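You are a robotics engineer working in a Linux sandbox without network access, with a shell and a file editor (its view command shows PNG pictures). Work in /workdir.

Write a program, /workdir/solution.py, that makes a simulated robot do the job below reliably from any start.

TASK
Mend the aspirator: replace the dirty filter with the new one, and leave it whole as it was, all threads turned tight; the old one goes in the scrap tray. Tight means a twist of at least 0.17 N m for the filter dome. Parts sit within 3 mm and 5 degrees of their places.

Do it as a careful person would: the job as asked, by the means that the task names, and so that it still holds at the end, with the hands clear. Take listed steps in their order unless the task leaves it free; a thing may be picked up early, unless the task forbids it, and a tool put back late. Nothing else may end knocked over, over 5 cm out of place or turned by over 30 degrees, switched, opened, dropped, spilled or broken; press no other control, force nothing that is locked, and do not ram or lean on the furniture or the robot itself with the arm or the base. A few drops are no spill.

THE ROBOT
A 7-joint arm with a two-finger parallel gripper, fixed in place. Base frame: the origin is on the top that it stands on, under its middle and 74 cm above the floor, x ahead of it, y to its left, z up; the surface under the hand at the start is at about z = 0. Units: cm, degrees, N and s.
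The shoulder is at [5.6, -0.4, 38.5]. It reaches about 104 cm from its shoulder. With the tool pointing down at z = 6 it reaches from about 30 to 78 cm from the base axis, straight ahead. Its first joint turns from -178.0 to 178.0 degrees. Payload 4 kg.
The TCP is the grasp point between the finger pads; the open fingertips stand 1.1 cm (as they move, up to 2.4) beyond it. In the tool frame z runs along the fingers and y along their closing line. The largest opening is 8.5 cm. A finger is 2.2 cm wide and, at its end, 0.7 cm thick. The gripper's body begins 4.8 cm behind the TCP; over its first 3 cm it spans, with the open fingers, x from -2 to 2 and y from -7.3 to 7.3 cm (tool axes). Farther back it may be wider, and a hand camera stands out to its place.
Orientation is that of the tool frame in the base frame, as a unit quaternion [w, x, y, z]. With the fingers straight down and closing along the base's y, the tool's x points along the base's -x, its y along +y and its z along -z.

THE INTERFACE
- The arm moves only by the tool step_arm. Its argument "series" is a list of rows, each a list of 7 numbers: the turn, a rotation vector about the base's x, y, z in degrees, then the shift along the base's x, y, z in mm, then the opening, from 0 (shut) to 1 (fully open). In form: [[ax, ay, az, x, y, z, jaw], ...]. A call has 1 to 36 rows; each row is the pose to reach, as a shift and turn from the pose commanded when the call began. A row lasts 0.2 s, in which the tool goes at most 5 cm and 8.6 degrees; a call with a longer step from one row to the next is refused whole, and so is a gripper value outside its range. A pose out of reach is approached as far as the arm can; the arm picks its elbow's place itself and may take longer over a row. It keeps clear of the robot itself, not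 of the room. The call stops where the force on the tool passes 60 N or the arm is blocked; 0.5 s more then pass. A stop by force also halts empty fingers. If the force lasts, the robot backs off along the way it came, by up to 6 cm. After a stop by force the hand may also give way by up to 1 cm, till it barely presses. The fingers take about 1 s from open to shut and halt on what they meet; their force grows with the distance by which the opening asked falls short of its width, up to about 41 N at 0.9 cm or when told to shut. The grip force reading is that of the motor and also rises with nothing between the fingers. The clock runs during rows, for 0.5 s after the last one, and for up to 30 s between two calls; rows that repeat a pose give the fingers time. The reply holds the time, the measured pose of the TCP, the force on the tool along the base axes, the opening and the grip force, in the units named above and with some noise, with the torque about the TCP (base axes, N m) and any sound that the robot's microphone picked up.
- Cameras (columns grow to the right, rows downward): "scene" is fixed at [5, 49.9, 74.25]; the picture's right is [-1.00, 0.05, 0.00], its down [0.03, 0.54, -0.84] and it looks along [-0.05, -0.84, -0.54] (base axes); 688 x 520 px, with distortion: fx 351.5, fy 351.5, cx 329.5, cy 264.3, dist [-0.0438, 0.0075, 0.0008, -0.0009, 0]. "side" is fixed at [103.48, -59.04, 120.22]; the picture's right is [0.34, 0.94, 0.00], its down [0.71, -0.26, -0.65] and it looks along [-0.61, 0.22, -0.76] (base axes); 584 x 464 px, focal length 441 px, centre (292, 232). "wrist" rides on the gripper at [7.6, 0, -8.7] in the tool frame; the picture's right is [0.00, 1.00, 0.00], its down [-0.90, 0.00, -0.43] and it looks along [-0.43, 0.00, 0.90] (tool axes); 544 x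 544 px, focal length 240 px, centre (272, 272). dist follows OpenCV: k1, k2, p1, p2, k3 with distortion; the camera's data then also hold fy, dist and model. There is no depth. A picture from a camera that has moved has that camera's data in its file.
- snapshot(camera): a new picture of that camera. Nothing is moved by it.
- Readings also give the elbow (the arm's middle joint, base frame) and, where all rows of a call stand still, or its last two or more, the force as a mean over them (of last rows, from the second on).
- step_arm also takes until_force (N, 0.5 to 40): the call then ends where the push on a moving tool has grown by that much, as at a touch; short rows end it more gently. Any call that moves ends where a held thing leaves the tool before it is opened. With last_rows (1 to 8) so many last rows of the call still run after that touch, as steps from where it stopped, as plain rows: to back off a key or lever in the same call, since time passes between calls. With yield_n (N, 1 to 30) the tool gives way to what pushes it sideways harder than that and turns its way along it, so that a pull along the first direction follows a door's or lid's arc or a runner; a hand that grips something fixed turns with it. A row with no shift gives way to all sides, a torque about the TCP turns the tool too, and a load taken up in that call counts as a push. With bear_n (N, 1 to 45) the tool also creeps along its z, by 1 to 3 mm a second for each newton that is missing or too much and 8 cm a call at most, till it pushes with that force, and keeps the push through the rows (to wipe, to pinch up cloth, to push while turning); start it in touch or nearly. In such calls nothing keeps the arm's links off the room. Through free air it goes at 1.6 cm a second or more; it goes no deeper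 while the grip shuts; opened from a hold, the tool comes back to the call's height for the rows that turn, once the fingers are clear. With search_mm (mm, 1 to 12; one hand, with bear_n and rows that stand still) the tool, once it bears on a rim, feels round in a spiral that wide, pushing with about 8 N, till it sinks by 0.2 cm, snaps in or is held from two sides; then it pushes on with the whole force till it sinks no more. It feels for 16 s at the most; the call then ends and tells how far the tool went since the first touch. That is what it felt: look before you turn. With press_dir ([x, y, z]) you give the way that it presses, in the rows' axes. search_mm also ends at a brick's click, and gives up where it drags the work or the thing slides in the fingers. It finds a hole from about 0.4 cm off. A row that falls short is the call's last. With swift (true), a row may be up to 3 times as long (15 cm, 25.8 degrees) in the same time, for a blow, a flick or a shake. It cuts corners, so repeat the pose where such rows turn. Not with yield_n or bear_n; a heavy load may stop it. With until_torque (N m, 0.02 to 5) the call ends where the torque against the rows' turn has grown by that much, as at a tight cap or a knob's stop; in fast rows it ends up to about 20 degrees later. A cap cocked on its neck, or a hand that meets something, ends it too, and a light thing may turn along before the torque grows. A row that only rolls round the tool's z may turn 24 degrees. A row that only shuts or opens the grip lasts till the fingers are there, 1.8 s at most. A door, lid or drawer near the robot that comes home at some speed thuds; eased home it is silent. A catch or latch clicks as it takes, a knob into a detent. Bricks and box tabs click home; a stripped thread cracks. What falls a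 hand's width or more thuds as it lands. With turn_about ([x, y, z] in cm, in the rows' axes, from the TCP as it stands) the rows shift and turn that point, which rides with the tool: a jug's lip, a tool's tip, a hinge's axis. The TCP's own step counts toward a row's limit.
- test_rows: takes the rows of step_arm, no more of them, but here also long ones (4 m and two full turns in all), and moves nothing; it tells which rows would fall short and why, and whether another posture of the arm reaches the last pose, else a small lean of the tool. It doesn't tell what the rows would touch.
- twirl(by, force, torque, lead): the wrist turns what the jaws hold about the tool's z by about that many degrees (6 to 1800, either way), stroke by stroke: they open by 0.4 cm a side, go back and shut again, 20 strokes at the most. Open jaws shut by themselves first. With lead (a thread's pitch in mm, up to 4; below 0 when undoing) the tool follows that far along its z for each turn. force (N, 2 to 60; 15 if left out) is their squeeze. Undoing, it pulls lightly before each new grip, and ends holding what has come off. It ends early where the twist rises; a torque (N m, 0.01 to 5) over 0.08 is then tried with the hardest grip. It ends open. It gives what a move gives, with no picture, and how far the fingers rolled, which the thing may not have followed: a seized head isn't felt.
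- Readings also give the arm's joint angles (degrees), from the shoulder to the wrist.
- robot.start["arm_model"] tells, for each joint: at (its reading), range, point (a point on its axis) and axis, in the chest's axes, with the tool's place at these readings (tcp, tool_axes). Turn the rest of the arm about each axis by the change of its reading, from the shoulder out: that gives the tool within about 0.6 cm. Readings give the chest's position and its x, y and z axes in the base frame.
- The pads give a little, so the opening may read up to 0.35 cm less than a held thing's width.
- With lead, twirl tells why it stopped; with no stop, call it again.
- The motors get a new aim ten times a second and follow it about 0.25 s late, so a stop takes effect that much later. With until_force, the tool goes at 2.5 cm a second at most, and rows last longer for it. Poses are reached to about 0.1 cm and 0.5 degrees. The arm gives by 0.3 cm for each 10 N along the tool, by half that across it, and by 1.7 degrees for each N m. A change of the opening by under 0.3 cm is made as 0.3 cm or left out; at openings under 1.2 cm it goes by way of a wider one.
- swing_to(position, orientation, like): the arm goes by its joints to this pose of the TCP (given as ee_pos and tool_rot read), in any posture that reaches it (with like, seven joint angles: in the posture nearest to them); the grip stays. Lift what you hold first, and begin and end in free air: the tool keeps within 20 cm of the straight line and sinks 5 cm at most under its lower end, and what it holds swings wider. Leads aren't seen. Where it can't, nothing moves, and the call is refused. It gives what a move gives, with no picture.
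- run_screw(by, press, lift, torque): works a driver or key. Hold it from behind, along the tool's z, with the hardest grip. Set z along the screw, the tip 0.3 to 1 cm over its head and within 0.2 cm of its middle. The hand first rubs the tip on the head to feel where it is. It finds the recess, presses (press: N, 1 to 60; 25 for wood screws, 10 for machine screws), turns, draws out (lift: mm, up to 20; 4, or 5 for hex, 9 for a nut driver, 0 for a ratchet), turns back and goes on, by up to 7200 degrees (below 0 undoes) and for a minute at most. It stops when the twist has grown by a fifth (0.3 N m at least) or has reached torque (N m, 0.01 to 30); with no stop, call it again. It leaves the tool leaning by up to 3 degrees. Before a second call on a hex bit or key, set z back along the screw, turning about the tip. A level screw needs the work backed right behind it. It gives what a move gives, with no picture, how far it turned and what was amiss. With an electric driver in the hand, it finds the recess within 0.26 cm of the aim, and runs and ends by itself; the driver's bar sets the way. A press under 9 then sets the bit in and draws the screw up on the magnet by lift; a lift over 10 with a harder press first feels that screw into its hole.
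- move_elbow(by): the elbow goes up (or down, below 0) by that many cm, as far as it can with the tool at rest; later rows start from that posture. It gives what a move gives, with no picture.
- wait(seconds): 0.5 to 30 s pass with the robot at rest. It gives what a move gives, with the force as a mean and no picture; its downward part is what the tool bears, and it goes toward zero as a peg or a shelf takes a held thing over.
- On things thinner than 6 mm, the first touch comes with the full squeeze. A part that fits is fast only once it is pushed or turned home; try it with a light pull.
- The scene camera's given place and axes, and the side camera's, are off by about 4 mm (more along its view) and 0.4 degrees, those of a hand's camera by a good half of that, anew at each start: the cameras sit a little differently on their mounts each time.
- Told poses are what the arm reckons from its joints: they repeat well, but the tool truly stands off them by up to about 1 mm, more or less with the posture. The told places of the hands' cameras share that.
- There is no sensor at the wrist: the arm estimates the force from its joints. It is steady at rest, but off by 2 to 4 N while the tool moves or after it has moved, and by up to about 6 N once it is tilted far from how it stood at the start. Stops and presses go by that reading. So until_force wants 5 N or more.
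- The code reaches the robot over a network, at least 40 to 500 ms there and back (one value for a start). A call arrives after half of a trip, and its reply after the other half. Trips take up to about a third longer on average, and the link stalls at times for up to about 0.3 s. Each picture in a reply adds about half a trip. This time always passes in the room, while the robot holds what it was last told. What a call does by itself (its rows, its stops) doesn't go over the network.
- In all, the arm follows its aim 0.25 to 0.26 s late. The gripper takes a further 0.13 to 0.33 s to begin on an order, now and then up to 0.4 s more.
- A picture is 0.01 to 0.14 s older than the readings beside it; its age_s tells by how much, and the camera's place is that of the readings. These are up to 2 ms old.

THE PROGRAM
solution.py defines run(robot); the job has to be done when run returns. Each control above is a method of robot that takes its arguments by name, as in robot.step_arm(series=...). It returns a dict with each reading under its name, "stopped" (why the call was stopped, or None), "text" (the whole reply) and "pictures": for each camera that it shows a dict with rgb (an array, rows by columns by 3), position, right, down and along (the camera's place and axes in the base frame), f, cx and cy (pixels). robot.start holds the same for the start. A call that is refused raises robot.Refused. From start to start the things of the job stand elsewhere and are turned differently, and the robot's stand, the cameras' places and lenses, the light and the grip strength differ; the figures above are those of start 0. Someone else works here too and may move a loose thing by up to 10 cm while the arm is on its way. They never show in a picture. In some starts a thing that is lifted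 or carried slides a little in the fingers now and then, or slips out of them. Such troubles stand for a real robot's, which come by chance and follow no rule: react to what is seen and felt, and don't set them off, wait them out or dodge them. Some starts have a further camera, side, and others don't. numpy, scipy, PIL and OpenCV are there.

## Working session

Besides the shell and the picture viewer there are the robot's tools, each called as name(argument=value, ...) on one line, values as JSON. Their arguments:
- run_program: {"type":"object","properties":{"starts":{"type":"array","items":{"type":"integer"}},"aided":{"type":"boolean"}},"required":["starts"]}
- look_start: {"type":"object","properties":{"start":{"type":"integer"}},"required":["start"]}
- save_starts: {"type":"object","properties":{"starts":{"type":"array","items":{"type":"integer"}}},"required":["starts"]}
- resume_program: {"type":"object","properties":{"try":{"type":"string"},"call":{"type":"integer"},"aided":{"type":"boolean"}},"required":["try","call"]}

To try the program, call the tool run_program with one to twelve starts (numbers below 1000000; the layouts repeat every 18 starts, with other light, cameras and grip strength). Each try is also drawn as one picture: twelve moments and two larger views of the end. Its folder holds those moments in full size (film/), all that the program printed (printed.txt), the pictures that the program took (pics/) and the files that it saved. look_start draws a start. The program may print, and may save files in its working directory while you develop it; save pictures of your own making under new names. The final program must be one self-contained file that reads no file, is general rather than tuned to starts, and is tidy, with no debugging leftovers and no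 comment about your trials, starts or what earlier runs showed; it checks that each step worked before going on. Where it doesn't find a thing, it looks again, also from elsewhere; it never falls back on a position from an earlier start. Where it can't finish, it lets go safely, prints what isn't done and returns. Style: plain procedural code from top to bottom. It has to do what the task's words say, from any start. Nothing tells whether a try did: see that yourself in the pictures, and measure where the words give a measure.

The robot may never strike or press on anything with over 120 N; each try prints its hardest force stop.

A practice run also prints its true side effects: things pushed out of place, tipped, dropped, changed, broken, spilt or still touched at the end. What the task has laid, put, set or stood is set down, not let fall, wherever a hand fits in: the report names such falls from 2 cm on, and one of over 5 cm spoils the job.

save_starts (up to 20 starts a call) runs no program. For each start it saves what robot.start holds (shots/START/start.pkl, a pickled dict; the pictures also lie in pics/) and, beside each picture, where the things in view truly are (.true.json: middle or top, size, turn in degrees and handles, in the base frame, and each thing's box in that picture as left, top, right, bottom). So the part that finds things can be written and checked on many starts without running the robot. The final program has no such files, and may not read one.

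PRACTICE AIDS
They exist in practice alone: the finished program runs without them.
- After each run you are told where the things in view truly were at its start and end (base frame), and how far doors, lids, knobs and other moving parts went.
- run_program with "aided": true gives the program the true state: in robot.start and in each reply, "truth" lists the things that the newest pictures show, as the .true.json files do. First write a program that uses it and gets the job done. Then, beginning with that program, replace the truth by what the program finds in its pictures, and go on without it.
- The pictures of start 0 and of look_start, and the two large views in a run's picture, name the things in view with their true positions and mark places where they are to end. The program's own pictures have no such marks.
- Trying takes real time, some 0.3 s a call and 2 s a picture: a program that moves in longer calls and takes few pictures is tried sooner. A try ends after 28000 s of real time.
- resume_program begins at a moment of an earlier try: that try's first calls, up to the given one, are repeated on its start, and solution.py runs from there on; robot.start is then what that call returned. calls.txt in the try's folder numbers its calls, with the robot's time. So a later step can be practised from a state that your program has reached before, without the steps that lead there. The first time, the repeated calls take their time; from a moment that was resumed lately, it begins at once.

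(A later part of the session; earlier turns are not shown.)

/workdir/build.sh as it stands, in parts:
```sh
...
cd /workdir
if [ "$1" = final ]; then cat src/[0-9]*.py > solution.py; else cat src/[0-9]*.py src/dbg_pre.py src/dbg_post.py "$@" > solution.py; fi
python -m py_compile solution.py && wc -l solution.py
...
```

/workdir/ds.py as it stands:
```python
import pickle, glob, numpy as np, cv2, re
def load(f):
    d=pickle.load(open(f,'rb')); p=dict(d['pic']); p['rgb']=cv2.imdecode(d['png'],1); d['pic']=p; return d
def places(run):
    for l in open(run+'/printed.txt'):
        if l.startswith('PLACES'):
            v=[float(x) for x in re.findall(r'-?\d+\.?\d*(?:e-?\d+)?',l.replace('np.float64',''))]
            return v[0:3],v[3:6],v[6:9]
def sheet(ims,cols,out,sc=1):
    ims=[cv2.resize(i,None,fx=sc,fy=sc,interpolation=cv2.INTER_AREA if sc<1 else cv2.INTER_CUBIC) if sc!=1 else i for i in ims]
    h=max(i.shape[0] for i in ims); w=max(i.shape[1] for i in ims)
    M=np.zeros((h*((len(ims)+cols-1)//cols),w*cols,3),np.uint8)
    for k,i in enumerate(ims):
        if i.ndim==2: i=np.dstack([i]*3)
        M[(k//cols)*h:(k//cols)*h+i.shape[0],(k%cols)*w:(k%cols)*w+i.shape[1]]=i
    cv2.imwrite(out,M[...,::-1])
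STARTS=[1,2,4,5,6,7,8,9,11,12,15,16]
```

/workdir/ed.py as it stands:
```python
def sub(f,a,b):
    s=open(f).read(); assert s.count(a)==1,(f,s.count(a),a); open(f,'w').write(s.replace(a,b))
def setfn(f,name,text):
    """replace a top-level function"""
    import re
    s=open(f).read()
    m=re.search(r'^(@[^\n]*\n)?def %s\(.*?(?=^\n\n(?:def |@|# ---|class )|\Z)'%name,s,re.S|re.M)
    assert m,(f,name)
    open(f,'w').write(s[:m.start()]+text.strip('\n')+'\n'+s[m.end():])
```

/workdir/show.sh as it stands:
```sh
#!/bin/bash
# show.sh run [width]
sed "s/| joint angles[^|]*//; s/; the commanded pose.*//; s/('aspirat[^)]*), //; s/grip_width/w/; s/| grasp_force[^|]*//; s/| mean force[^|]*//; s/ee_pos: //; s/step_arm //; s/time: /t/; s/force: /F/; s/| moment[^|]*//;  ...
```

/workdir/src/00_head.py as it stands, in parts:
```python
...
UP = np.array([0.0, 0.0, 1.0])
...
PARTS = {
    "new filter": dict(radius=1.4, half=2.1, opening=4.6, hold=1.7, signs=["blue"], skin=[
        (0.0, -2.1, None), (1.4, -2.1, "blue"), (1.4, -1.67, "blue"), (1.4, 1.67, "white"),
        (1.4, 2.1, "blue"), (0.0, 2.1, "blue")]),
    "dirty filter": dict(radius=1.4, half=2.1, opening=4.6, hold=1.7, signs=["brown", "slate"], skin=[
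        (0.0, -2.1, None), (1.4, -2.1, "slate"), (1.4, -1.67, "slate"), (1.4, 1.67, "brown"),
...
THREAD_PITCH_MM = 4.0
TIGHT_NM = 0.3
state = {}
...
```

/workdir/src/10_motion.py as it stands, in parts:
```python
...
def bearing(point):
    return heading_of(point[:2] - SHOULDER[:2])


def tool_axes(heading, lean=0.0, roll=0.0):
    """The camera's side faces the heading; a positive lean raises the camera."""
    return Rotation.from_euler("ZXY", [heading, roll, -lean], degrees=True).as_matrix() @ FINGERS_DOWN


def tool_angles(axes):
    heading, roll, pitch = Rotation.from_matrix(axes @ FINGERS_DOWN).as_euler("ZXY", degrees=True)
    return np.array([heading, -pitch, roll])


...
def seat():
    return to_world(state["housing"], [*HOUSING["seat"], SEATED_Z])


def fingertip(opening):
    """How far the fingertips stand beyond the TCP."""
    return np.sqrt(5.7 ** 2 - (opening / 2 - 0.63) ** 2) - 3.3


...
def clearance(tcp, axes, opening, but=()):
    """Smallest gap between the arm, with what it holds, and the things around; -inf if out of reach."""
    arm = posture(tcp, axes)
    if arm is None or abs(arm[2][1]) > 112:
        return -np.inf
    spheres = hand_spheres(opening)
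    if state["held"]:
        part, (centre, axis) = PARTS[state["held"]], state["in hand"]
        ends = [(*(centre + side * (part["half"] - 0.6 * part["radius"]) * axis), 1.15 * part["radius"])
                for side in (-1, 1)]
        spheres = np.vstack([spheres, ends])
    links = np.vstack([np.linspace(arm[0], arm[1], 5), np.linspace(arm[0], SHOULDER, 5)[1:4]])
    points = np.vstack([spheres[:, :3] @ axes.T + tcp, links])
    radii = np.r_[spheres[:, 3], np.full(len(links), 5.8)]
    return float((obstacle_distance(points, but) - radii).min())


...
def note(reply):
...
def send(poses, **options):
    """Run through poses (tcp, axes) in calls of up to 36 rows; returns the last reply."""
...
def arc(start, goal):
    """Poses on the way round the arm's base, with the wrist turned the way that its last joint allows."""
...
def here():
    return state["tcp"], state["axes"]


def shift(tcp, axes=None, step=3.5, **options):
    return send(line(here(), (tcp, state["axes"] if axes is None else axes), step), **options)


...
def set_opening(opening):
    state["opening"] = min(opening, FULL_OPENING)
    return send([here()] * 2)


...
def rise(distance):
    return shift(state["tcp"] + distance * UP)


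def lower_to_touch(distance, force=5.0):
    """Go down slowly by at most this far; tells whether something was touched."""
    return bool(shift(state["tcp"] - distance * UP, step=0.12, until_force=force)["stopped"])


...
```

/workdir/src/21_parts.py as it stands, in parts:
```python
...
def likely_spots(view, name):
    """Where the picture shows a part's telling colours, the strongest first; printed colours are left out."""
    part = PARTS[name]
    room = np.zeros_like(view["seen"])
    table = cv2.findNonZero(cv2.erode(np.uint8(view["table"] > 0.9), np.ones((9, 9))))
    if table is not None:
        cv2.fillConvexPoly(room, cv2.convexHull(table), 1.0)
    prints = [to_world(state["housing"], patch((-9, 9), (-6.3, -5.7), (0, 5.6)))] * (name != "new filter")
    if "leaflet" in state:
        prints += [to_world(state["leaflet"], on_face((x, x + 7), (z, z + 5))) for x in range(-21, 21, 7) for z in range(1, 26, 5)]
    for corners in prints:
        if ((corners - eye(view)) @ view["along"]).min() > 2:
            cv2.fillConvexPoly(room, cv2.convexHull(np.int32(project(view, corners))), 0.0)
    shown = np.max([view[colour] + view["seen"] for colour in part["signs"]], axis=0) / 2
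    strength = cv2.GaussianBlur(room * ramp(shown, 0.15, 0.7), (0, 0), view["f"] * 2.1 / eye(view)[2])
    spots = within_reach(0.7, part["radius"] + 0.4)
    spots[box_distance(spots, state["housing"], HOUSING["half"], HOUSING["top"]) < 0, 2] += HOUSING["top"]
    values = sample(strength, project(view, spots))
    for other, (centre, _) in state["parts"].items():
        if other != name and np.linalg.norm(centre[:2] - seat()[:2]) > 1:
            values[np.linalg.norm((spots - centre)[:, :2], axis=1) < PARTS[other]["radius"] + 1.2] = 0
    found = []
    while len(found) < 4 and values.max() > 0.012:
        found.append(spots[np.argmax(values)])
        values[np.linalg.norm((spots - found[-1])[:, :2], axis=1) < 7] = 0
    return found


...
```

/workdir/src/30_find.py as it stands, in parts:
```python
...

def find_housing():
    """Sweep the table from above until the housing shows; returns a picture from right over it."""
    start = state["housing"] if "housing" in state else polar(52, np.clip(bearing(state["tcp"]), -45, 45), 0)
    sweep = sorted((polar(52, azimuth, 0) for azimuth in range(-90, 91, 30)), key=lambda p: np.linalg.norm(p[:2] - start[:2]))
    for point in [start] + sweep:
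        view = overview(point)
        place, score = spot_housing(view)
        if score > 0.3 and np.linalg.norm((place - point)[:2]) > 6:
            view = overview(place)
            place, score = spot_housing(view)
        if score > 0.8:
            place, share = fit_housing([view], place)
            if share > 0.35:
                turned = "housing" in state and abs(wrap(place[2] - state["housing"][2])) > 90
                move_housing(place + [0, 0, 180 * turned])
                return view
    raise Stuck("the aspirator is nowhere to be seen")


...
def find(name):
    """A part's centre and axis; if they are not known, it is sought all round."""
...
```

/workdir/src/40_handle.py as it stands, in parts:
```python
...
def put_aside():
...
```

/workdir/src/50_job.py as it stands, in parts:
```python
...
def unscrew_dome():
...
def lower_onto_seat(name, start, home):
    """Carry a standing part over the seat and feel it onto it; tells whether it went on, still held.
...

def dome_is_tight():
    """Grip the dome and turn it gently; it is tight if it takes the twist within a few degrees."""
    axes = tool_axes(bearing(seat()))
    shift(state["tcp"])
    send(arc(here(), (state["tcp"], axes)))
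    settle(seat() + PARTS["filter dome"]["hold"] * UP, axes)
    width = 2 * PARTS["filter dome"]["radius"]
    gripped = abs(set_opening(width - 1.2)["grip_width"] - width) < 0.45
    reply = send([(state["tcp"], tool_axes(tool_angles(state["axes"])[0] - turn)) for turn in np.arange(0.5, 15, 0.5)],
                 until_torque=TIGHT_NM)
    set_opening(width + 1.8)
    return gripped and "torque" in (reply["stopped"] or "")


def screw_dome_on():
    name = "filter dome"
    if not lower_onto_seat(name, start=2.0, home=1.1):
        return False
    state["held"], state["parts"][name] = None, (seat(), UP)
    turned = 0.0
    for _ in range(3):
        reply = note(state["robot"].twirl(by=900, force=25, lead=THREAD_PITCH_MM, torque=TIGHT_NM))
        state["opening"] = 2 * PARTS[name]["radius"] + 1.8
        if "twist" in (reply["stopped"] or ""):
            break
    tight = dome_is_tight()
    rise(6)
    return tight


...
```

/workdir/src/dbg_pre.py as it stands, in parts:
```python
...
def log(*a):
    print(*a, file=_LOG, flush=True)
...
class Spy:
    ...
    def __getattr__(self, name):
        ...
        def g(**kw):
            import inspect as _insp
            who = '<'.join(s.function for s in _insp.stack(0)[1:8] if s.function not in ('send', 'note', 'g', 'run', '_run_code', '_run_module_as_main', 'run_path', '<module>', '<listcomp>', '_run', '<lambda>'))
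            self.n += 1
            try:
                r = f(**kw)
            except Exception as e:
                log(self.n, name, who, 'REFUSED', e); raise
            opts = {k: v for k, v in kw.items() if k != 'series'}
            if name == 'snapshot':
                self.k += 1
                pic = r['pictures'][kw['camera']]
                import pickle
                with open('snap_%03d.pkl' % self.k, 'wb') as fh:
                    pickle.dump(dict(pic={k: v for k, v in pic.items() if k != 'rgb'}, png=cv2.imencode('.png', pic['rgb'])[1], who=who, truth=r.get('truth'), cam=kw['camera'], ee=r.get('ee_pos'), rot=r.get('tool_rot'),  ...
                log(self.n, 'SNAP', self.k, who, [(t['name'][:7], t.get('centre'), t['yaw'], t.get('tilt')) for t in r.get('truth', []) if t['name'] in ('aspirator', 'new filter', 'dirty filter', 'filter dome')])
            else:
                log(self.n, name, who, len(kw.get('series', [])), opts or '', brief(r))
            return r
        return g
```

View /workdir/runs/016_start1/film.png

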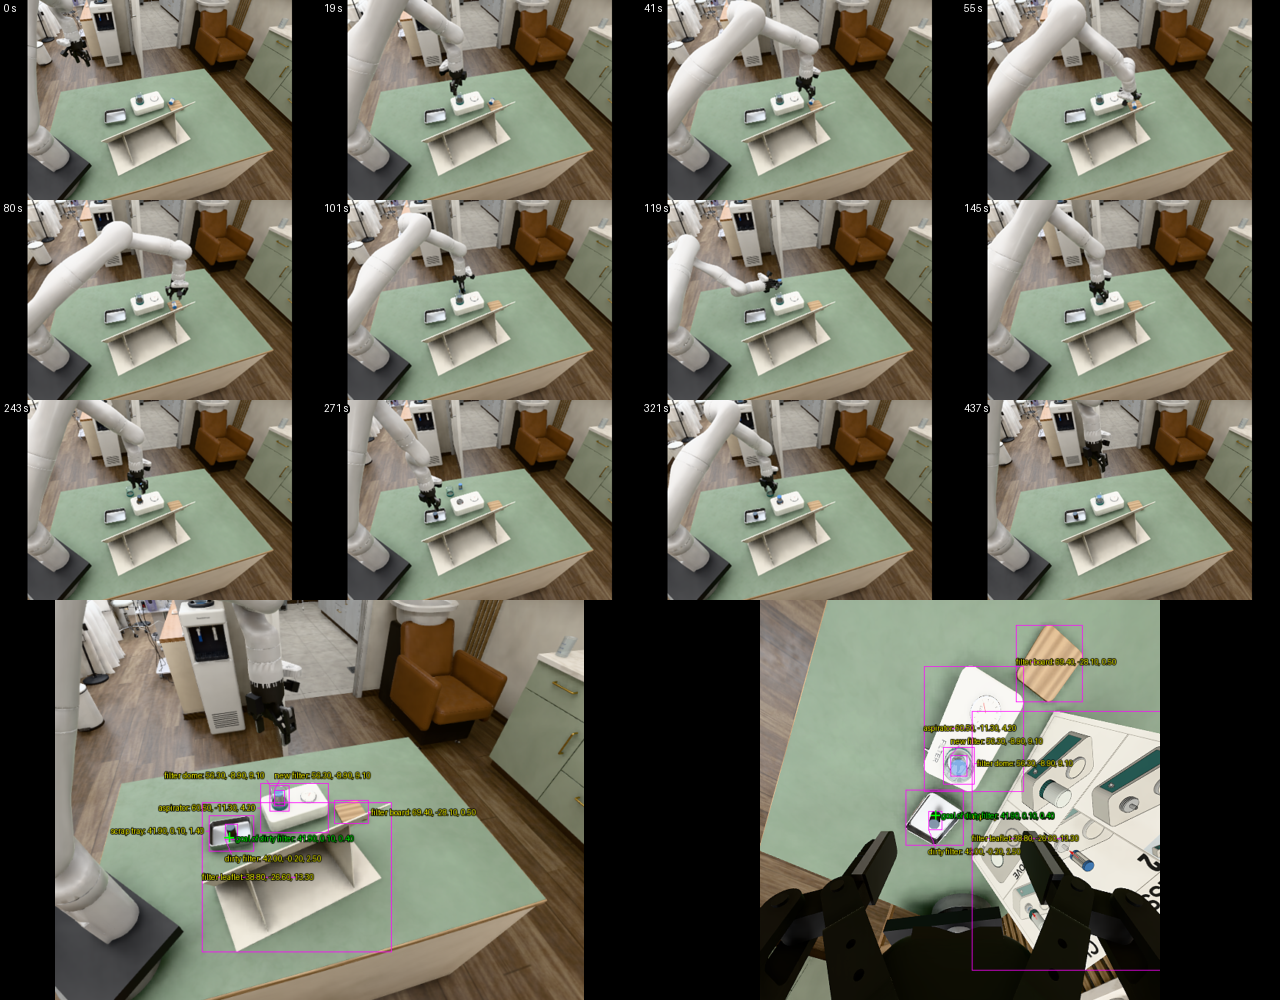

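```bash
cd /workdir && cat > sh2.sh <<'E'
#!/bin/bash
# compact log: sh2.sh run from to width
./show.sh $1 400 | sed 's/SNAP \([0-9]*\) [^ ]* /SNAP \1 /; s/<stand_up//; s/<ready_new_filter/<R/; s/<scrap_dirty_filter/<S/; s/<lower_onto_seat/<L/; s/<fit_new_filter/<F/; s/<screw_dome_on/<D/; s/until_force/uf/; s/new fil/N/; s/dirty f/O/; s/.filter .,/D/; s/[(){}'"'"']//g; s/out of reach, approached as far as the arm can/OOR/' | awk -v a=${2:-0} -v b=${3:-9999} '/^[0-9]/{n=$1} n>=a&&n<=b' | cut -c1-${4:-170}
E
chmod +x sh2.sh; ./sh2.sh runs/016_start1 16 63
```

```text
16 travel<overview<round_housing<find<R 16  t37.7 | [60.35, -11.66, 40.06] | F[-2.5, -2.2, -0.3] | w: 8.53 
17 SNAP 7 [N, [70.5, -24.6, 2.3], -147.0, 90, D [56.5, -8.8, 9.1], 143.0, 0, O, [56.5, -8.8, 9.1], 143.0, 0]
  # likely_spots Nter -> [72.4, -24.2, 1.8] 
18 travel<look_at<inspect<find 9  t41.2 | [65.24, -21.64, 12.11] | F[-1.2, -2.6, -0.8] | w: 8.53 
19 SNAP 8 [N, [70.5, -24.6, 2.3], -147.0, 90, D [56.5, -8.8, 9.1], 143.0, 0, O, [56.5, -8.8, 9.1], 143.0, 0]
  # likely_spots Nter -> [72.4, -24.2, 1.8], [65.4, -24.9, 1.8] 
  # guess_part Nter -> [70.5, -24.65, 1.86], [0.99, 0.11, 0.09], 0.90 
  # guess_part Nter -> [70.5, -24.65, 1.87], [0.99, 0.11, 0.09], 0.90 
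20 travel<look_at<inspect<find 11  t46.0 | [61.75, -16.6, 11.38] | F[-1.5, -1.6, -0.5] | w: 8.53 
21 SNAP 9 [N, [70.5, -24.6, 2.3], -147.0, 90, D [56.5, -8.8, 9.1], 143.0, 0, O, [56.5, -8.8, 9.1], 143.0, 0]
22 travel<look_at<inspect<find 12  t49.9 | [75.56, -17.6, 9.75] | F[-0.4, -1.7, 0.7] | w: 8.53 
23 SNAP 10 [N, [70.5, -24.6, 2.3], -147.0, 90, D [56.5, -8.8, 9.1], 143.0, 0, O, [56.5, -8.8, 9.1], 143.0, 0]
  # fit_part inspect Nter [70.54, -24.65, 2.3], [0.99, 0.11, 0.04], 0.84
  # bore_darkness  -> 0.62 
  # bore_darkness  -> -0.05 
  # inspect Nter -> [70.54, -24.65, 2.3], [-0.99, -0.11, -0.04] 
24 travel<hover<take<R 17  t55.0 | [67.38, -25.05, 9.01] | F[-1.5, 0.6, 0.5] | w: 4.62 
25 SNAP 11 [N, [68.1, -27.7, 2.3], 123.0, 90, D [56.5, -8.8, 9.1], 143.0, 0, O, [56.5, -8.8, 9.1], 143.0, 0]
  # fit_part hover Nter [86.32, -36.78, 2.3], [-0.99, -0.11, -0.04], 0.00
  # ready_new_filter RAISED Lost Nter
26 set_opening<find<R 2  t57.6 | [67.37, -25.04, 8.96] | F[-0.9, -1.2, 1.8] | w: 8.53 
27 travel<overview<round_housing<find<R 26  t63.7 | [60.38, -11.59, 40.05] | F[-1.8, -2.0, 0.2] | w: 8.53 
28 SNAP 12 [N, [68.1, -27.7, 2.3], 123.0, 90, D [56.5, -8.8, 9.1], 143.0, 0, O, [56.5, -8.8, 9.1], 143.0, 0]
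  # likely_spots Nter -> [69.6, -27.0, 1.8] 
29 travel<look_at<inspect<find 10  t67.2 | [62.58, -24.09, 12.17] | F[-1.3, -2.2, 0.6] | w: 8.53 
30 SNAP 13 [N, [68.1, -27.7, 2.3], 123.0, 90, D [56.5, -8.8, 9.1], 143.0, 0, O, [56.5, -8.8, 9.1], 143.0, 0]
  # likely_spots Nter -> [69.6, -27.0, 1.8], [64.0, -31.2, 1.8] 
  # guess_part Nter -> [68.18, -27.66, 1.85], [0.83, 0.55, 0.1], 0.90 
  # guess_part Nter -> None 
31 travel<look_at<inspect<find 9  t71.4 | [59.04, -23.87, 11.29] | F[-1.0, 0.2, 0.8] | w: 8.53 
32 SNAP 14 [N, [68.1, -27.7, 2.3], 123.0, 90, D [56.5, -8.8, 9.1], 143.0, 0, O, [56.5, -8.8, 9.1], 143.0, 0]
33 travel<look_at<inspect<find 10  t75.0 | [71.88, -16.11, 9.52] | F[-1.2, -3.6, -0.6] | w: 8.53 
34 SNAP 15 [N, [68.1, -27.7, 2.3], 123.0, 90, D [56.5, -8.8, 9.1], 143.0, 0, O, [56.5, -8.8, 9.1], 143.0, 0]
  # fit_part inspect Nter [68.17, -27.65, 2.28], [0.83, 0.55, 0.02], 0.83
  # bore_darkness  -> 0.72 
  # bore_darkness  -> -0.02 
  # inspect Nter -> [68.17, -27.65, 2.28], [-0.83, -0.55, -0.02] 
35 travel<hover<take<R 18  t80.4 | [68.15, -27.71, 9.82] | F[-2.0, -1.3, 0.2] | w: 4.62 
36 SNAP 16 [N, [68.1, -27.7, 2.3], 123.0, 90, D [56.5, -8.8, 9.1], 143.0, 0, O, [56.5, -8.8, 9.1], 143.0, 0]
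  # fit_part hover Nter [68.19, -27.57, 2.28], [-0.83, -0.55, -0.02], 0.81
37 shift<reach_for<take<R 13 uf: 12 t84.5 | [68.21, -27.5, 3.74] | F[-1.1, -1.0, 1.3] | w: 4.62 
38 settle<reach_for<take<R 2  t85.9 | [68.2, -27.58, 3.82] | F[-2.0, -4.1, 1.4] | w: 4.62 
39 set_opening<take<R 2  t87.8 | [68.2, -27.57, 3.82] | F[-2.2, -3.7, 1.5] | w: 2.75 
40 SNAP 17 [N, [68.1, -27.6, 2.3], 123.0, 90, D [56.5, -8.8, 9.1], 143.0, 0, O, [56.5, -8.8, 9.1], 143.0, 0]
  # sight_in_hand  -> [-2.23, 0.0, 1.95], 86.93 
41 shift<rise<R 1  t89.8 | [68.18, -27.52, 6.83] | F[-0.9, -0.5, -0.1] | w: 2.75 
  # aside_pose  -> [69.97, -0.89, 2.94], arr 
42 travel<put_aside<R 20  t94.8 | [69.99, -0.92, 6.95] | F[-1.7, -1.8, -0.1] | w: 2.75 
43 SNAP 18 [N, [70.0, -1.0, 5.4], -136.0, 89, D [56.5, -8.8, 9.1], 143.0, 0, O, [56.5, -8.8, 9.1], 143.0, 0]
  # sight_in_hand  -> [-2.3, -0.0, 2.01], 86.95 
  # check_hold  -> False 
44 shift<set_down<put_aside<R 6 uf: 10 t97.7 | [69.92, -0.89, 4.17] | F[0.1, -0.9, 0.5] | w: 2.75 
45 shift<lower_to_touch<set_down<put_aside<R 25 uf: 5 t101.3 | [69.9, -0.91, 2.94] | F[-0.2, -0.7, 1.9] | w: 2.75 | stopped in row 14: FORCE
46 set_opening<let_go<set_down<put_aside<R 2  t103.1 | [69.9, -0.9, 2.94] | F[0.2, -0.6, 1.3] | w: 4.62 
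47 shift<rise<set_down<put_aside<R 2  t104.3 | [69.9, -0.89, 9.94] | F[-1.7, 0.1, -0.5] | w: 4.62 
48 travel<hover<take<R 5  t106.3 | [71.28, -3.75, 8.51] | F[-1.8, -2.0, 1.4] | w: 4.62 
49 SNAP 19 [N, [70.0, -1.0, 1.4], -136.0, 90, D [56.5, -8.8, 9.1], 143.0, 0, O, [56.5, -8.8, 9.1], 143.0, 0]
  # fit_part hover Nter [69.95, -0.96, 1.4], [0.69, -0.72, -0.0], 0.82
50 shift<reach_for<take<R 13 uf: 12 t110.5 | [70.22, -1.57, 2.89] | F[-0.9, -1.9, 0.7] | w: 4.62 
51 set_opening<take<R 2  t112.5 | [70.25, -1.57, 2.94] | F[-0.8, 0.5, 0.7] | w: 2.75 
52 SNAP 20 [N, [70.0, -1.0, 1.4], -136.0, 90, D [56.5, -8.8, 9.1], 143.0, 0, O, [56.5, -8.8, 9.1], 143.0, 0]
  # sight_in_hand  -> [-2.03, -0.0, 2.75], 66.05 
53 shift<rise<R 1  t114.5 | [70.27, -1.62, 6.04] | F[-2.0, -1.6, 2.2] | w: 2.75 
  # aside_pose  -> [71.43, 2.9, 2.74], arr 
54 travel<put_aside<R 15  t118.6 | [71.37, 3.0, 6.69] | F[-2.9, -2.1, 0.9] | w: 2.75 
55 move_elbow travel<put_aside<R 0 by: 30 t120.9 | [71.35, 2.98, 6.64] | F[-1.6, 0.0, -0.7] | w: 2.75 | OOR: row 1
56 SNAP 21 [N, [72.9, 2.6, 6.0], -120.0, 0, D [56.5, -8.8, 9.1], 143.0, 0, O, [56.5, -8.8, 9.1], 143.0, 0]
  # sight_in_hand  -> [-1.9, -0.0, 2.78], 63.83 
  # check_hold  -> False 
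57 shift<set_down<put_aside<R 6 uf: 10 t123.6 | [71.46, 2.89, 3.92] | F[-2.5, -0.6, 0.4] | w: 2.75 
58 shift<lower_to_touch<set_down<put_aside<R 25 uf: 5 t127.4 | [71.49, 2.86, 2.68] | F[-2.3, -1.2, 1.7] | w: 2.75 | stopped in row 14: FORCE
59 set_opening<let_go<set_down<put_aside<R 2  t129.3 | [71.48, 2.86, 2.67] | F[-2.2, -1.1, 1.2] | w: 4.59 
60 shift<rise<set_down<put_aside<R 2  t130.6 | [71.45, 2.89, 9.74] | F[-2.9, -1.2, 0.4] | w: 4.59 
61 travel<hover<R 10  t133.8 | [73.05, 2.53, 9.71] | F[-2.5, -2.6, -1.5] | w: 4.62 
62 SNAP 22 [N, [73.0, 2.5, 2.1], -120.0, 0, D [56.5, -8.8, 9.1], 143.0, 0, O, [56.5, -8.8, 9.1], 143.0, 0]
  # fit_part hover Nter [72.99, 2.46, 2.04], [0.0, 0.0, 1.0], 0.75
  # bore_darkness  -> 0.00 
  # ready_new_filter  -> True 
63 travel<overview<unscrew_dome 12  t137.8 | [60.3, -11.74, 39.96] | F[-0.9, -1.5, 0.6] | w: 4.59 
```

```bash
cd /workdir && cat vs.py && python - <<'E'
import pickle,cv2,numpy as np
ims=[]
for k in (25,26,38,39,34,35):
    d=pickle.load(open('runs/016_start1/snap_%03d.pkl'%k,'rb'))
    im=cv2.imdecode(d['png'],1)[:,:,::-1]
    ims.append(cv2.resize(im[170:450,132:412],None,fx=1.5,fy=1.5,interpolation=cv2.INTER_CUBIC))
cv2.imwrite('a.png',np.vstack([np.hstack(ims[:3]),np.hstack(ims[3:])]))
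E
```

```text
# offline harness: the program's functions on saved pictures
import numpy as np, glob
from ds import *
exec(''.join(open(f).read() for f in sorted(glob.glob('src/[0-9]*.py'))))
_a=np.radians(25.5); CAM=np.array([[0,1,0],[-np.cos(_a),0,-np.sin(_a)],[-np.sin(_a),0,np.cos(_a)]])
def mkview(f,opening=None):
    d=load(f)
    v={k:np.asarray(val) for k,val in d['pic'].items()}
    st=d.get('state')
    if st: R,tcp=st['axes'],st['tcp']
    else:
        R=Rotation.from_matrix(np.array([v['right'],v['down'],v['along']]).T@CAM).as_matrix(); tcp=v['position']-R@[7.64,-0.06,-8.56]
    if opening is None: opening=d['grip'] or (max(st['opening'],2*PARTS[st['held']]['radius'] if st['held'] else 0) if st else 8.5)
    v=read_colours(dict(v,tcp=tcp,axes=R,opening=opening))
    v['truth']={}
    for t in d['truth'] or []:
        if 'centre' in t: v['truth'][t['name']]=t
    v['d']=d
    return v
def fresh():
    state.clear(); state.update(mount=np.zeros(6),held=None,parts={})
def poly(im,px,col=(255,0,0),closed=True,sc=1):
    cv2.polylines(im,[np.int32(((px+0.5)*sc-0.5)*16)],closed,col,1,cv2.LINE_AA,4)
def drawpart(v,name,c,a,r=60,sc=2,ev=None):
    base=v['rgb'] if ev is None else np.uint8(np.dstack([127+127*v[e] for e in ev]))
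    im=cv2.resize(base,None,fx=sc,fy=sc,interpolation=cv2.INTER_CUBIC)
    ring=np.array([level(t)[:2] for t in range(0,360,10)])@across(a)
    for rr,z,_ in PARTS[name]['skin']:
        if rr>0: poly(im,project(v,c+z*a+rr*ring),sc=sc)
    u,w=(np.clip(project(v,c),-50,600)*sc).astype(int); im=cv2.copyMakeBorder(im,600,600,600,600,0); R=int(r*sc)
    return im[w+600-R:w+600+R,u+600-R:u+600+R]
def calib(s):
    fresh(); run=f'runs/011_start{s}'; H,T,L=places(run)
    vs_=[mkview(f'{run}/snap_00{k}.pkl') for k in (1,3,4,5,6)]
    state['housing'],q=fit_housing(vs_,np.array(H),True); state['leaflet']=np.array(L); state['tray']=np.array(T)
    return vs_
def restore(f):
    d=load(f); state.clear(); state.update(d['state']); return mkview(f)
```

View /workdir/a.png

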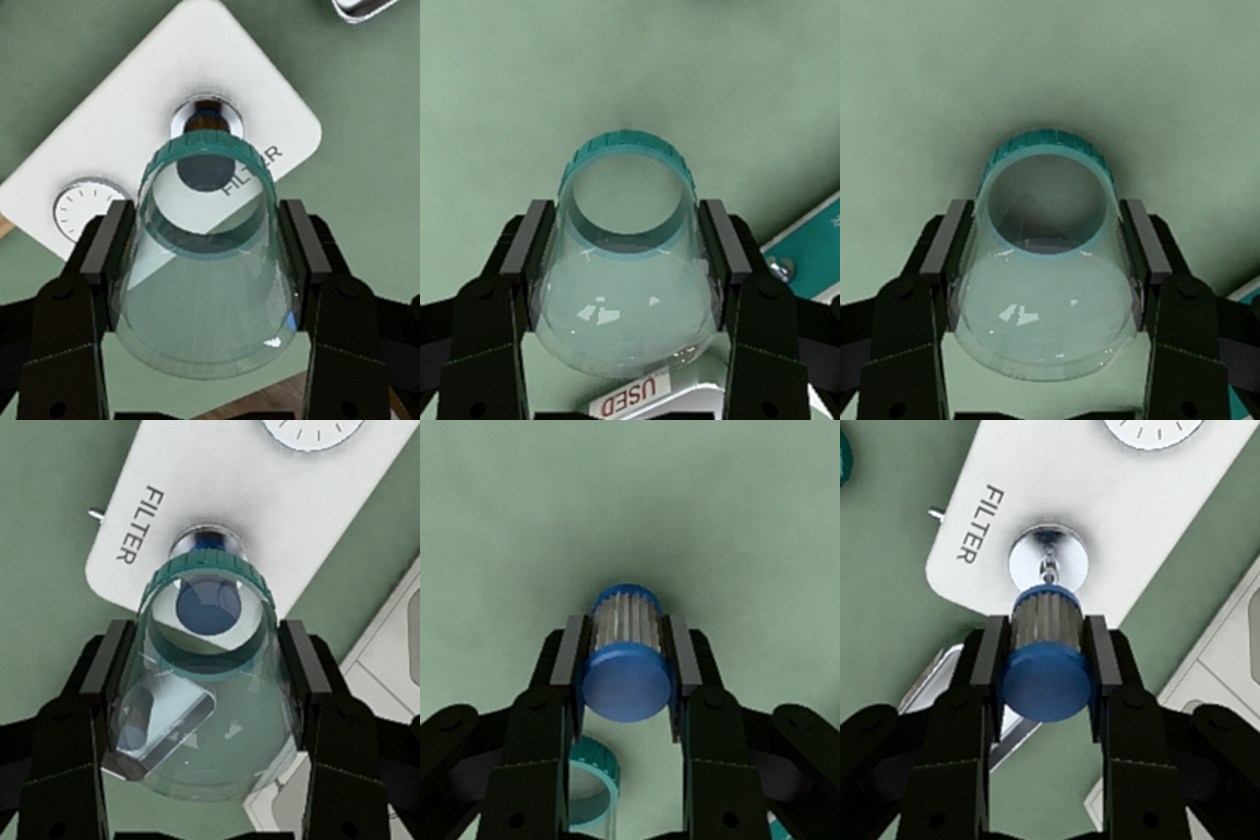

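```bash
cd /workdir && python - <<'E'
from ed import *
sub('src/30_find.py','''    if state["held"]:
        put_aside()
    find_housing()
''','''    find_housing()
''')
setfn('src/50_job.py','dome_is_tight','''
def dome_is_tight():
    """Grip the dome and turn it gently; it is tight if it takes the twist within a few degrees."""
    axes = tool_axes(bearing(seat()))
    send(arc(here(), (state["tcp"], axes)))
    width = 2 * PARTS["filter dome"]["radius"]
    gripped = abs(set_opening(width - 1.2)["grip_width"] - width) < 0.45
    turn = [(state["tcp"], tool_axes(bearing(seat()) - angle)) for angle in np.arange(0.5, 15, 0.5)]
    stopped = send(turn, until_torque=TIGHT_NM)["stopped"]
    set_opening(width + 1.8)
    return gripped and "torque" in (stopped or "")


def dome_is_home():
    """Feel the dome's top with shut fingers; a cocked dome stands higher than a seated one."""
    top = seat() + (PARTS["filter dome"]["half"] + fingertip(0.0)) * UP
    shift(np.r_[state["tcp"][:2], top[2] + 2.5])
    set_opening(0.0)
    shift(top + 1.5 * UP)
    home = lower_to_touch(2.5) and state["tcp"][2] < top[2] + 0.35
    rise(3)
    return home
''')
setfn('src/50_job.py','screw_dome_on','''
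def screw_dome_on():
    name = "filter dome"
    if state["held"] is None and on_seat(find(name)[0]) and not unscrew_dome():
        return False
    if not lower_onto_seat(name, start=2.0, home=1.1):
        return False
    state["held"], state["parts"][name] = None, (seat(), UP)
    for _ in range(2):
        reply = note(state["robot"].twirl(by=1400, force=25, lead=THREAD_PITCH_MM, torque=TIGHT_NM))
        if "twist" in (reply["stopped"] or ""):
            break
    set_opening(2 * PARTS[name]["radius"] + 1.8)
    return dome_is_tight() & dome_is_home()
''')
sub('src/10_motion.py','''def fingertip(opening):''','''def on_seat(point):
    return np.linalg.norm((point - seat())[:2]) < 1.0


def fingertip(opening):''')
sub('src/21_parts.py','np.linalg.norm(centre[:2] - seat()[:2]) > 1:','not on_seat(centre):')
sub('src/dbg_post.py','dome_is_tight','dome_is_tight dome_is_home')
sub('src/dbg_pre.py','''            else:
                log(self.n, name, who, len''','''                for t in r.get('truth') or []:
                    if t['name'] == state.get('held'):
                        log('  # TRUE in hand', np.round(state['axes'].T @ (np.array(t['centre']) - state['tcp']), 2), 'tilt', t.get('tilt'), 'believed', np.round(state['in hand'][0], 2), 'lean', round(tool_angles(state['axes'])[1]))
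            else:
                log(self.n, name, who, len''')
E
./build.sh
```

```text
1242 solution.py
```

run_program(starts=[0,2,4,7,8,15], aided=true)

```text
start 0: the program ran to its end; ended at 255 s after 91 calls; force stops 0; side effects: none; picture: runs/017_start0/film.png
truly, at the start (base frame, cm): aspirator middle [59.4, -15.1, 4.2], turned 141.0 degrees; new filter middle [70.0, -31.7, 2.3], turned -154.0 degrees; filter dome middle [55.3, -12.5, 9.1], turned 141.0 degrees; dirty filter middle [55.3, -12.5, 9.1], turned 141.0 degrees; scrap tray top [41.4, -1.0, 0.4], turned 115.0 degrees; filter leaflet middle [32.7, -22.1, 13.3], turned 140.0 degrees
truly, at the end (base frame, cm): aspirator middle [59.2, -15.1, 4.2], turned 142.0 degrees; new filter middle [72.0, -8.7, 1.4], turned 172.0 degrees; filter dome middle [64.1, 0.8, 3.3], turned -23.0 degrees; dirty filter middle [41.5, -1.3, 2.5], turned 153.0 degrees; scrap tray top [41.4, -1.0, 0.4], turned 115.0 degrees; filter board middle [73.1, -28.7, 0.5], turned 136.0 degrees; scrap tray middle [41.4, -1.0, 1.4], turned 115.0 degrees; filter leaflet middle [32.7, -22.1, 13.3], turned 140.0 degrees
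Stopped, as there is no free way for the arm. Not done: pressing the new filter on; screwing the dome tight; taking the hand clear.

start 2: the program ran to its end; ended at 76 s after 36 calls; force stops 0; side effects: none; picture: runs/017_start2/film.png
truly, at the start (base frame, cm): aspirator middle [36.4, 48.7, 4.2], turned 92.0 degrees; new filter middle [30.9, 23.2, 1.9], turned -154.0 degrees; filter dome middle [35.6, 53.4, 9.1], turned 92.0 degrees; dirty filter middle [35.6, 53.4, 9.1], turned 92.0 degrees; scrap tray top [32.9, 73.2, 0.4], turned 82.0 degrees; filter leaflet middle [10.5, 49.8, 13.3], turned 87.0 degrees
truly, at the end (base frame, cm): aspirator middle [36.4, 48.7, 4.2], turned 92.0 degrees; new filter middle [30.9, 23.1, 1.9], turned -155.0 degrees; filter dome middle [35.6, 53.4, 9.1], turned 92.0 degrees; dirty filter middle [35.6, 53.4, 9.1], turned 92.0 degrees; scrap tray top [32.9, 73.2, 0.4], turned 82.0 degrees; filter board middle [33.3, 29.6, 0.5], turned 97.0 degrees; filter leaflet middle [10.5, 49.8, 13.3], turned 87.0 degrees
Stopped, as there is no free way for the arm. Not done: standing the new filter ready; unscrewing the dome; setting the dome aside; putting the dirty filter in the scrap tray; pressing the new filter on; screwing the dome tight; taking the hand clear.

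start 4: the program ran to its end; ended at 390 s after 144 calls; force stops 0; side effects: none; picture: runs/017_start4/film.png
truly, at the start (base frame, cm): aspirator middle [61.5, -12.3, 4.2], turned 152.0 degrees; new filter middle [74.4, -27.7, 2.3], turned 42.0 degrees; filter dome middle [57.0, -10.6, 9.1], turned 152.0 degrees; dirty filter middle [57.0, -10.6, 9.1], turned 152.0 degrees; scrap tray top [43.8, -0.5, 0.4], turned 126.0 degrees; scrap tray middle [43.8, -0.5, 1.4], turned 126.0 degrees; filter leaflet middle [40.4, -26.9, 13.3], turned 145.0 degrees
truly, at the end (base frame, cm): aspirator middle [61.5, -12.3, 4.2], turned 152.0 degrees; new filter middle [57.0, -10.6, 9.1], turned 156.0 degrees; filter dome middle [57.0, -10.6, 9.1], turned 135.0 degrees; dirty filter middle [43.6, -0.5, 2.5], turned 162.0 degrees; scrap tray top [43.8, -0.5, 0.4], turned 126.0 degrees; filter leaflet middle [40.4, -26.9, 13.3], turned 145.0 degrees; scrap tray middle [43.8, -0.5, 1.4], turned 126.0 degrees; filter board middle [74.2, -30.9, 0.5], turned 119.0 degrees
The new filter is in, the dome is tight and the dirty filter is in the scrap tray.

start 7: the program ran to its end; ended at 548 s after 205 calls; force stops 0; side effects: none; picture: runs/017_start7/film.png
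truly, at the start (base frame, cm): aspirator middle [13.3, -57.0, 4.2], turned -39.0 degrees; new filter middle [9.1, -44.0, 1.4], turned -28.0 degrees; filter dome middle [17.4, -59.6, 9.1], turned -39.0 degrees; dirty filter middle [17.4, -59.6, 9.1], turned -39.0 degrees; scrap tray top [30.5, -71.8, 0.4], turned -62.0 degrees; filter leaflet middle [37.4, -50.4, 13.3], turned -40.0 degrees
truly, at the end (base frame, cm): aspirator middle [13.4, -56.9, 4.2], turned -38.0 degrees; new filter middle [17.6, -59.4, 9.1], turned -44.0 degrees; filter dome middle [17.6, -59.4, 9.1], turned -17.0 degrees; dirty filter middle [30.2, -72.2, 2.5], turned -37.0 degrees; scrap tray top [30.5, -71.8, 0.4], turned -62.0 degrees; filter leaflet middle [37.4, -50.4, 13.3], turned -40.0 degrees; scrap tray middle [30.5, -71.8, 1.4], turned -62.0 degrees; filter board middle [-0.4, -44.2, 0.5], turned -38.0 degrees
The new filter is in, the dome is tight and the dirty filter is in the scrap tray.

start 8: the program ran to its end; ended at 391 s after 146 calls; force stops 0; side effects: none; picture: runs/017_start8/film.png
truly, at the start (base frame, cm): aspirator middle [61.5, -8.8, 4.2], turned 136.0 degrees; new filter middle [76.8, -36.1, 1.4], turned 149.0 degrees; filter dome middle [57.6, -5.9, 9.1], turned 136.0 degrees; dirty filter middle [57.6, -5.9, 9.1], turned 136.0 degrees; scrap tray top [41.8, 2.3, 0.4], turned 129.0 degrees; filter leaflet middle [30.2, -21.8, 13.3], turned 149.0 degrees; scrap tray middle [41.8, 2.3, 1.4], turned 129.0 degrees; filter board middle [68.7, -25.4, 0.5], turned 126.0 degrees
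truly, at the end (base frame, cm): aspirator middle [61.5, -8.8, 4.2], turned 136.0 degrees; new filter middle [57.6, -5.9, 9.1], turned 169.0 degrees; filter dome middle [57.6, -5.9, 9.1], turned -101.0 degrees; dirty filter middle [41.7, 2.2, 2.5], turned 148.0 degrees; scrap tray top [41.8, 2.3, 0.4], turned 129.0 degrees; scrap tray middle [41.8, 2.3, 1.4], turned 129.0 degrees; filter board middle [68.7, -25.4, 0.5], turned 126.0 degrees; filter leaflet middle [30.2, -21.8, 13.3], turned 149.0 degrees
The new filter is in, the dome is tight and the dirty filter is in the scrap tray.

start 15: the program ran to its end; ended at 423 s after 136 calls; force stops 0; side effects: none; picture: runs/017_start15/film.png
truly, at the start (base frame, cm): aspirator middle [23.8, 44.9, 4.2], turned 67.0 degrees; new filter middle [-2.6, 46.3, 1.4], turned 108.0 degrees; filter dome middle [25.2, 49.5, 9.1], turned 67.0 degrees; dirty filter middle [25.2, 49.5, 9.1], turned 67.0 degrees; scrap tray top [34.3, 66.2, 0.4], turned 37.0 degrees; filter board middle [3.5, 31.5, 0.5], turned 32.0 degrees; filter leaflet middle [12.9, 72.1, 13.3], turned 49.0 degrees; scrap tray middle [34.3, 66.2, 1.4], turned 37.0 degrees
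truly, at the end (base frame, cm): aspirator middle [23.8, 44.9, 4.2], turned 67.0 degrees; new filter middle [25.2, 49.5, 9.1], turned 140.0 degrees; filter dome middle [25.2, 49.5, 9.1], turned -109.0 degrees; dirty filter middle [34.1, 65.8, 2.5], turned 64.0 degrees; scrap tray top [34.3, 66.2, 0.4], turned 37.0 degrees; filter leaflet middle [12.9, 72.1, 13.3], turned 49.0 degrees; scrap tray middle [34.3, 66.2, 1.4], turned 37.0 degrees; filter board middle [3.5, 31.5, 0.5], turned 32.0 degrees
The new filter is in, the dome is tight and the dirty filter is in the scrap tray.
```

```bash
cd /workdir && ./sh2.sh runs/017_start2 20 36 | tail -n 28; echo ------; ./sh2.sh runs/017_start0 76 91; echo; grep -h "TRUE in hand\|sight_in\|check_hold () -> True" runs/017_start0/log.txt
```

```text
20 travel<look_at<inspect<find 5  t44.7 | [26.36, 12.47, 10.73] | F[0.0, -0.7, 0.0] | w: 8.53 
21 SNAP 9 [N, [30.9, 23.2, 1.9], -154.0, 104, D [35.6, 53.4, 9.1], 92.0, 0, O, [35.6, 53.4, 9.1], 92.0, 0]
22 travel<look_at<inspect<find 9  t48.0 | [23.7, 22.99, 10.68] | F[0.1, -0.6, -1.1] | w: 8.53 
23 SNAP 10 [N, [30.9, 23.2, 1.9], -154.0, 104, D [35.6, 53.4, 9.1], 92.0, 0, O, [35.6, 53.4, 9.1], 92.0, 0]
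  # fit_part inspect Nter [30.88, 23.17, 1.79], [-0.45, 0.84, 0.3], 0.84
  # bore_darkness  -> 0.80 
  # bore_darkness  -> 0.25 
  # inspect Nter -> [30.88, 23.17, 1.79], [0.45, -0.84, -0.3] 
24 travel<hover<take<R 19  t53.5 | [34.01, 19.1, 7.73] | F[-1.5, -1.5, 0.2] | w: 4.65 
25 SNAP 11 [N, [30.9, 23.2, 1.9], -154.0, 104, D [35.6, 53.4, 9.1], 92.0, 0, O, [35.6, 53.4, 9.1], 92.0, 0]
  # fit_part hover Nter [30.74, 23.47, 1.79], [0.45, -0.84, -0.3], 0.73
26 shift<reach_for<take<R 13 uf: 12 t57.5 | [31.44, 22.52, 3.23] | F[-1.3, -1.2, -0.9] | w: 4.65 
27 set_opening<take<R 2  t59.4 | [31.45, 22.52, 3.22] | F[-1.4, -0.9, -0.2] | w: 2.73 
28 SNAP 12 [N, [30.9, 23.1, 1.9], -155.0, 104, D [35.6, 53.4, 9.1], 92.0, 0, O, [35.6, 53.4, 9.1], 92.0, 0]
  # TRUE in hand [0.26 0.03 1.52] tilt 104 believed [0.02 0.   1.86] lean -40
  # sight_in_hand  -> [-1.73, 0.0, 2.81], 61.89 
29 shift<rise<R 1  t61.2 | [31.48, 22.52, 6.26] | F[-1.2, -0.4, -0.2] | w: 2.73 
  # aside_pose  -> [46.51, 29.88, 2.78], arr 
  # ready_new_filter RAISED Stuck there is no free way for the arm
  # aside_pose  -> [46.51, 29.88, 2.78], arr 
30 shift<set_down<give_up 11 uf: 10 t64.3 | [31.45, 22.51, 3.23] | F[-0.7, -1.8, 1.3] | w: 2.73 | stopped in row 9: FORCE
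31 shift<lower_to_touch<set_down<give_up 25 uf: 5 t65.9 | [31.43, 22.51, 3.22] | F[-0.9, -1.7, 0.9] | w: 2.73 | stopped in row 3: FORCE
32 shift<lower_to_touch<set_down<give_up 25 uf: 8 t67.7 | [31.44, 22.5, 3.22] | F[-0.4, -1.6, 0.3] | w: 2.73 | stopped in row 4: FORCE
33 set_opening<let_go<set_down<give_up 2  t69.6 | [31.43, 22.51, 3.22] | F[-0.8, -1.5, 0.4] | w: 4.65 
34 shift<rise<set_down<give_up 2  t71.0 | [31.41, 22.48, 10.22] | F[-0.9, -1.3, -1.1] | w: 4.65 
35 set_opening<give_up 2  t73.0 | [31.42, 22.47, 10.27] | F[-2.0, -0.8, -0.4] | w: 8.53 
36 shift<rise<give_up 6  t75.9 | [31.52, 22.55, 29.95] | F[-1.4, -1.7, -0.9] | w: 8.53 
------
76 settle<reach_for<take<L<F 2  t227.2 | [72.97, -2.66, 3.81] | F[-0.9, -0.2, -0.6] | w: 4.73 
77 set_opening<take<L<F 2  t229.2 | [72.97, -2.67, 3.82] | F[-0.8, -0.1, -0.5] | w: 2.75 
78 SNAP 26 [N, [73.0, -2.7, 2.1], 163.0, 0, D [64.1, 0.8, 3.3], -23.0, 0, O, [41.5, -1.3, 2.5], 153.0, 0]
  # TRUE in hand [0.04 0.04 1.72] tilt 0 believed [ 0.03 -0.    1.76] lean 0
  # sight_in_hand  -> [-0.43, -0.0, 4.14], 3.85 
79 shift<rise<L<F 1  t230.9 | [72.94, -2.69, 6.81] | F[-0.9, -0.2, 0.0] | w: 2.75 
80 travel<over_seat<L<F 11  t233.0 | [65.78, -7.57, 17.49] | F[0.8, -0.9, -1.4] | w: 1.63 | heard: thud | stopped in row 6: the held thing left the tool
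  # lower_onto_seat RAISED Lost Nter
  # fit_new_filter RAISED Lost Nter
81 set_opening<find<L<F 2  t235.2 | [65.75, -7.55, 17.44] | F[0.8, -1.0, -0.9] | w: 8.52 
82 travel<overview<round_housing<find<L 8  t237.6 | [59.07, -15.58, 40.05] | F[-0.7, 0.6, 0.2] | w: 8.52 
83 SNAP 27 [N, [72.0, -8.7, 1.4], 172.0, 90, D [64.1, 0.8, 3.3], -23.0, 0, O, [41.5, -1.3, 2.5], 153.0, 0]
  # likely_spots Nter -> [71.7, -10.2, 1.8], [40.2, 1.0, 1.8], [72.4, -3.2, 1.8] 
84 travel<look_at<inspect<find 9  t241.4 | [64.23, -8.98, 12.41] | F[-1.3, 0.4, -1.1] | w: 8.52 
85 SNAP 28 [N, [72.0, -8.7, 1.4], 172.0, 90, D [64.1, 0.8, 3.3], -23.0, 0, O, [41.5, -1.3, 2.5], 153.0, 0]
  # likely_spots Nter -> [72.4, -7.4, 1.8] 
  # guess_part Nter -> [72.03, -8.64, 0.66], [0.15, 0.99, 0.02], 0.91 
86 travel<look_at<inspect<find 9  t245.0 | [67.02, -9.74, 10.06] | F[-0.4, 0.2, 2.1] | w: 8.52 
87 SNAP 29 [N, [72.0, -8.7, 1.4], 172.0, 90, D [64.1, 0.8, 3.3], -23.0, 0, O, [41.5, -1.3, 2.5], 153.0, 0]
88 travel<look_at<inspect<find 18  t250.6 | [69.93, -7.58, 10.07] | F[0.0, -0.1, -0.6] | w: 8.52 
89 SNAP 30 [N, [72.0, -8.7, 1.4], 172.0, 90, D [64.1, 0.8, 3.3], -23.0, 0, O, [41.5, -1.3, 2.5], 153.0, 0]
  # fit_part inspect Nter [72.02, -8.63, 1.37], [0.13, 0.99, 0.04], 0.82
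  # bore_darkness  -> 0.59 
  # bore_darkness  -> -0.02 
  # inspect Nter -> [72.02, -8.63, 1.37], [-0.13, -0.99, -0.04] 
  # lower_onto_seat RAISED Stuck there is no free way for the arm
  # fit_new_filter RAISED Stuck there is no free way for the arm
90 set_opening<give_up 2  t252.7 | [69.94, -7.57, 10.05] | F[0.1, 0.0, -0.6] | w: 8.52 
91 shift<rise<give_up 6  t254.7 | [69.9, -7.57, 30.03] | F[-2.0, -1.6, -0.4] | w: 8.52 

  # TRUE in hand [ 0.04 -0.01  1.5 ] tilt 90 believed [-0.03  0.    1.52] lean -23
  # sight_in_hand () -> ([-1.95, 0.0, 2.54], 64.25) 
  # TRUE in hand [0.05 0.   1.51] tilt 1 believed [-0.03  0.    1.52] lean 68
  # sight_in_hand () -> ([-1.9, 0.0, 2.62], 62.70) 
  # TRUE in hand [ 0.02 -0.03  1.03] tilt 0 believed [ 0.   -0.01  1.  ] lean 0
  # sight_in_hand () -> ([0.15, -0.03, 4.04], 5.95) 
  # TRUE in hand [0.04 0.01 1.  ] tilt 0 believed [ 0.   -0.01  1.  ] lean 0
  # sight_in_hand () -> ([0.15, -0.03, 3.9], 3.04) 
  # TRUE in hand [-0.02 -0.06  1.74] tilt 0 believed [-0.04  0.    1.74] lean 1
  # sight_in_hand () -> ([-0.46, -0.0, 4.11], 3.28) 
  # TRUE in hand [-0.02 -0.02  1.75] tilt 1 believed [-0.04  0.    1.74] lean 0
  # sight_in_hand () -> ([-0.46, 0.0, 4.14], 3.28) 
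  # TRUE in hand [0.04 0.04 1.72] tilt 0 believed [ 0.03 -0.    1.76] lean 0
  # sight_in_hand () -> ([-0.43, -0.0, 4.14], 3.85) 
```

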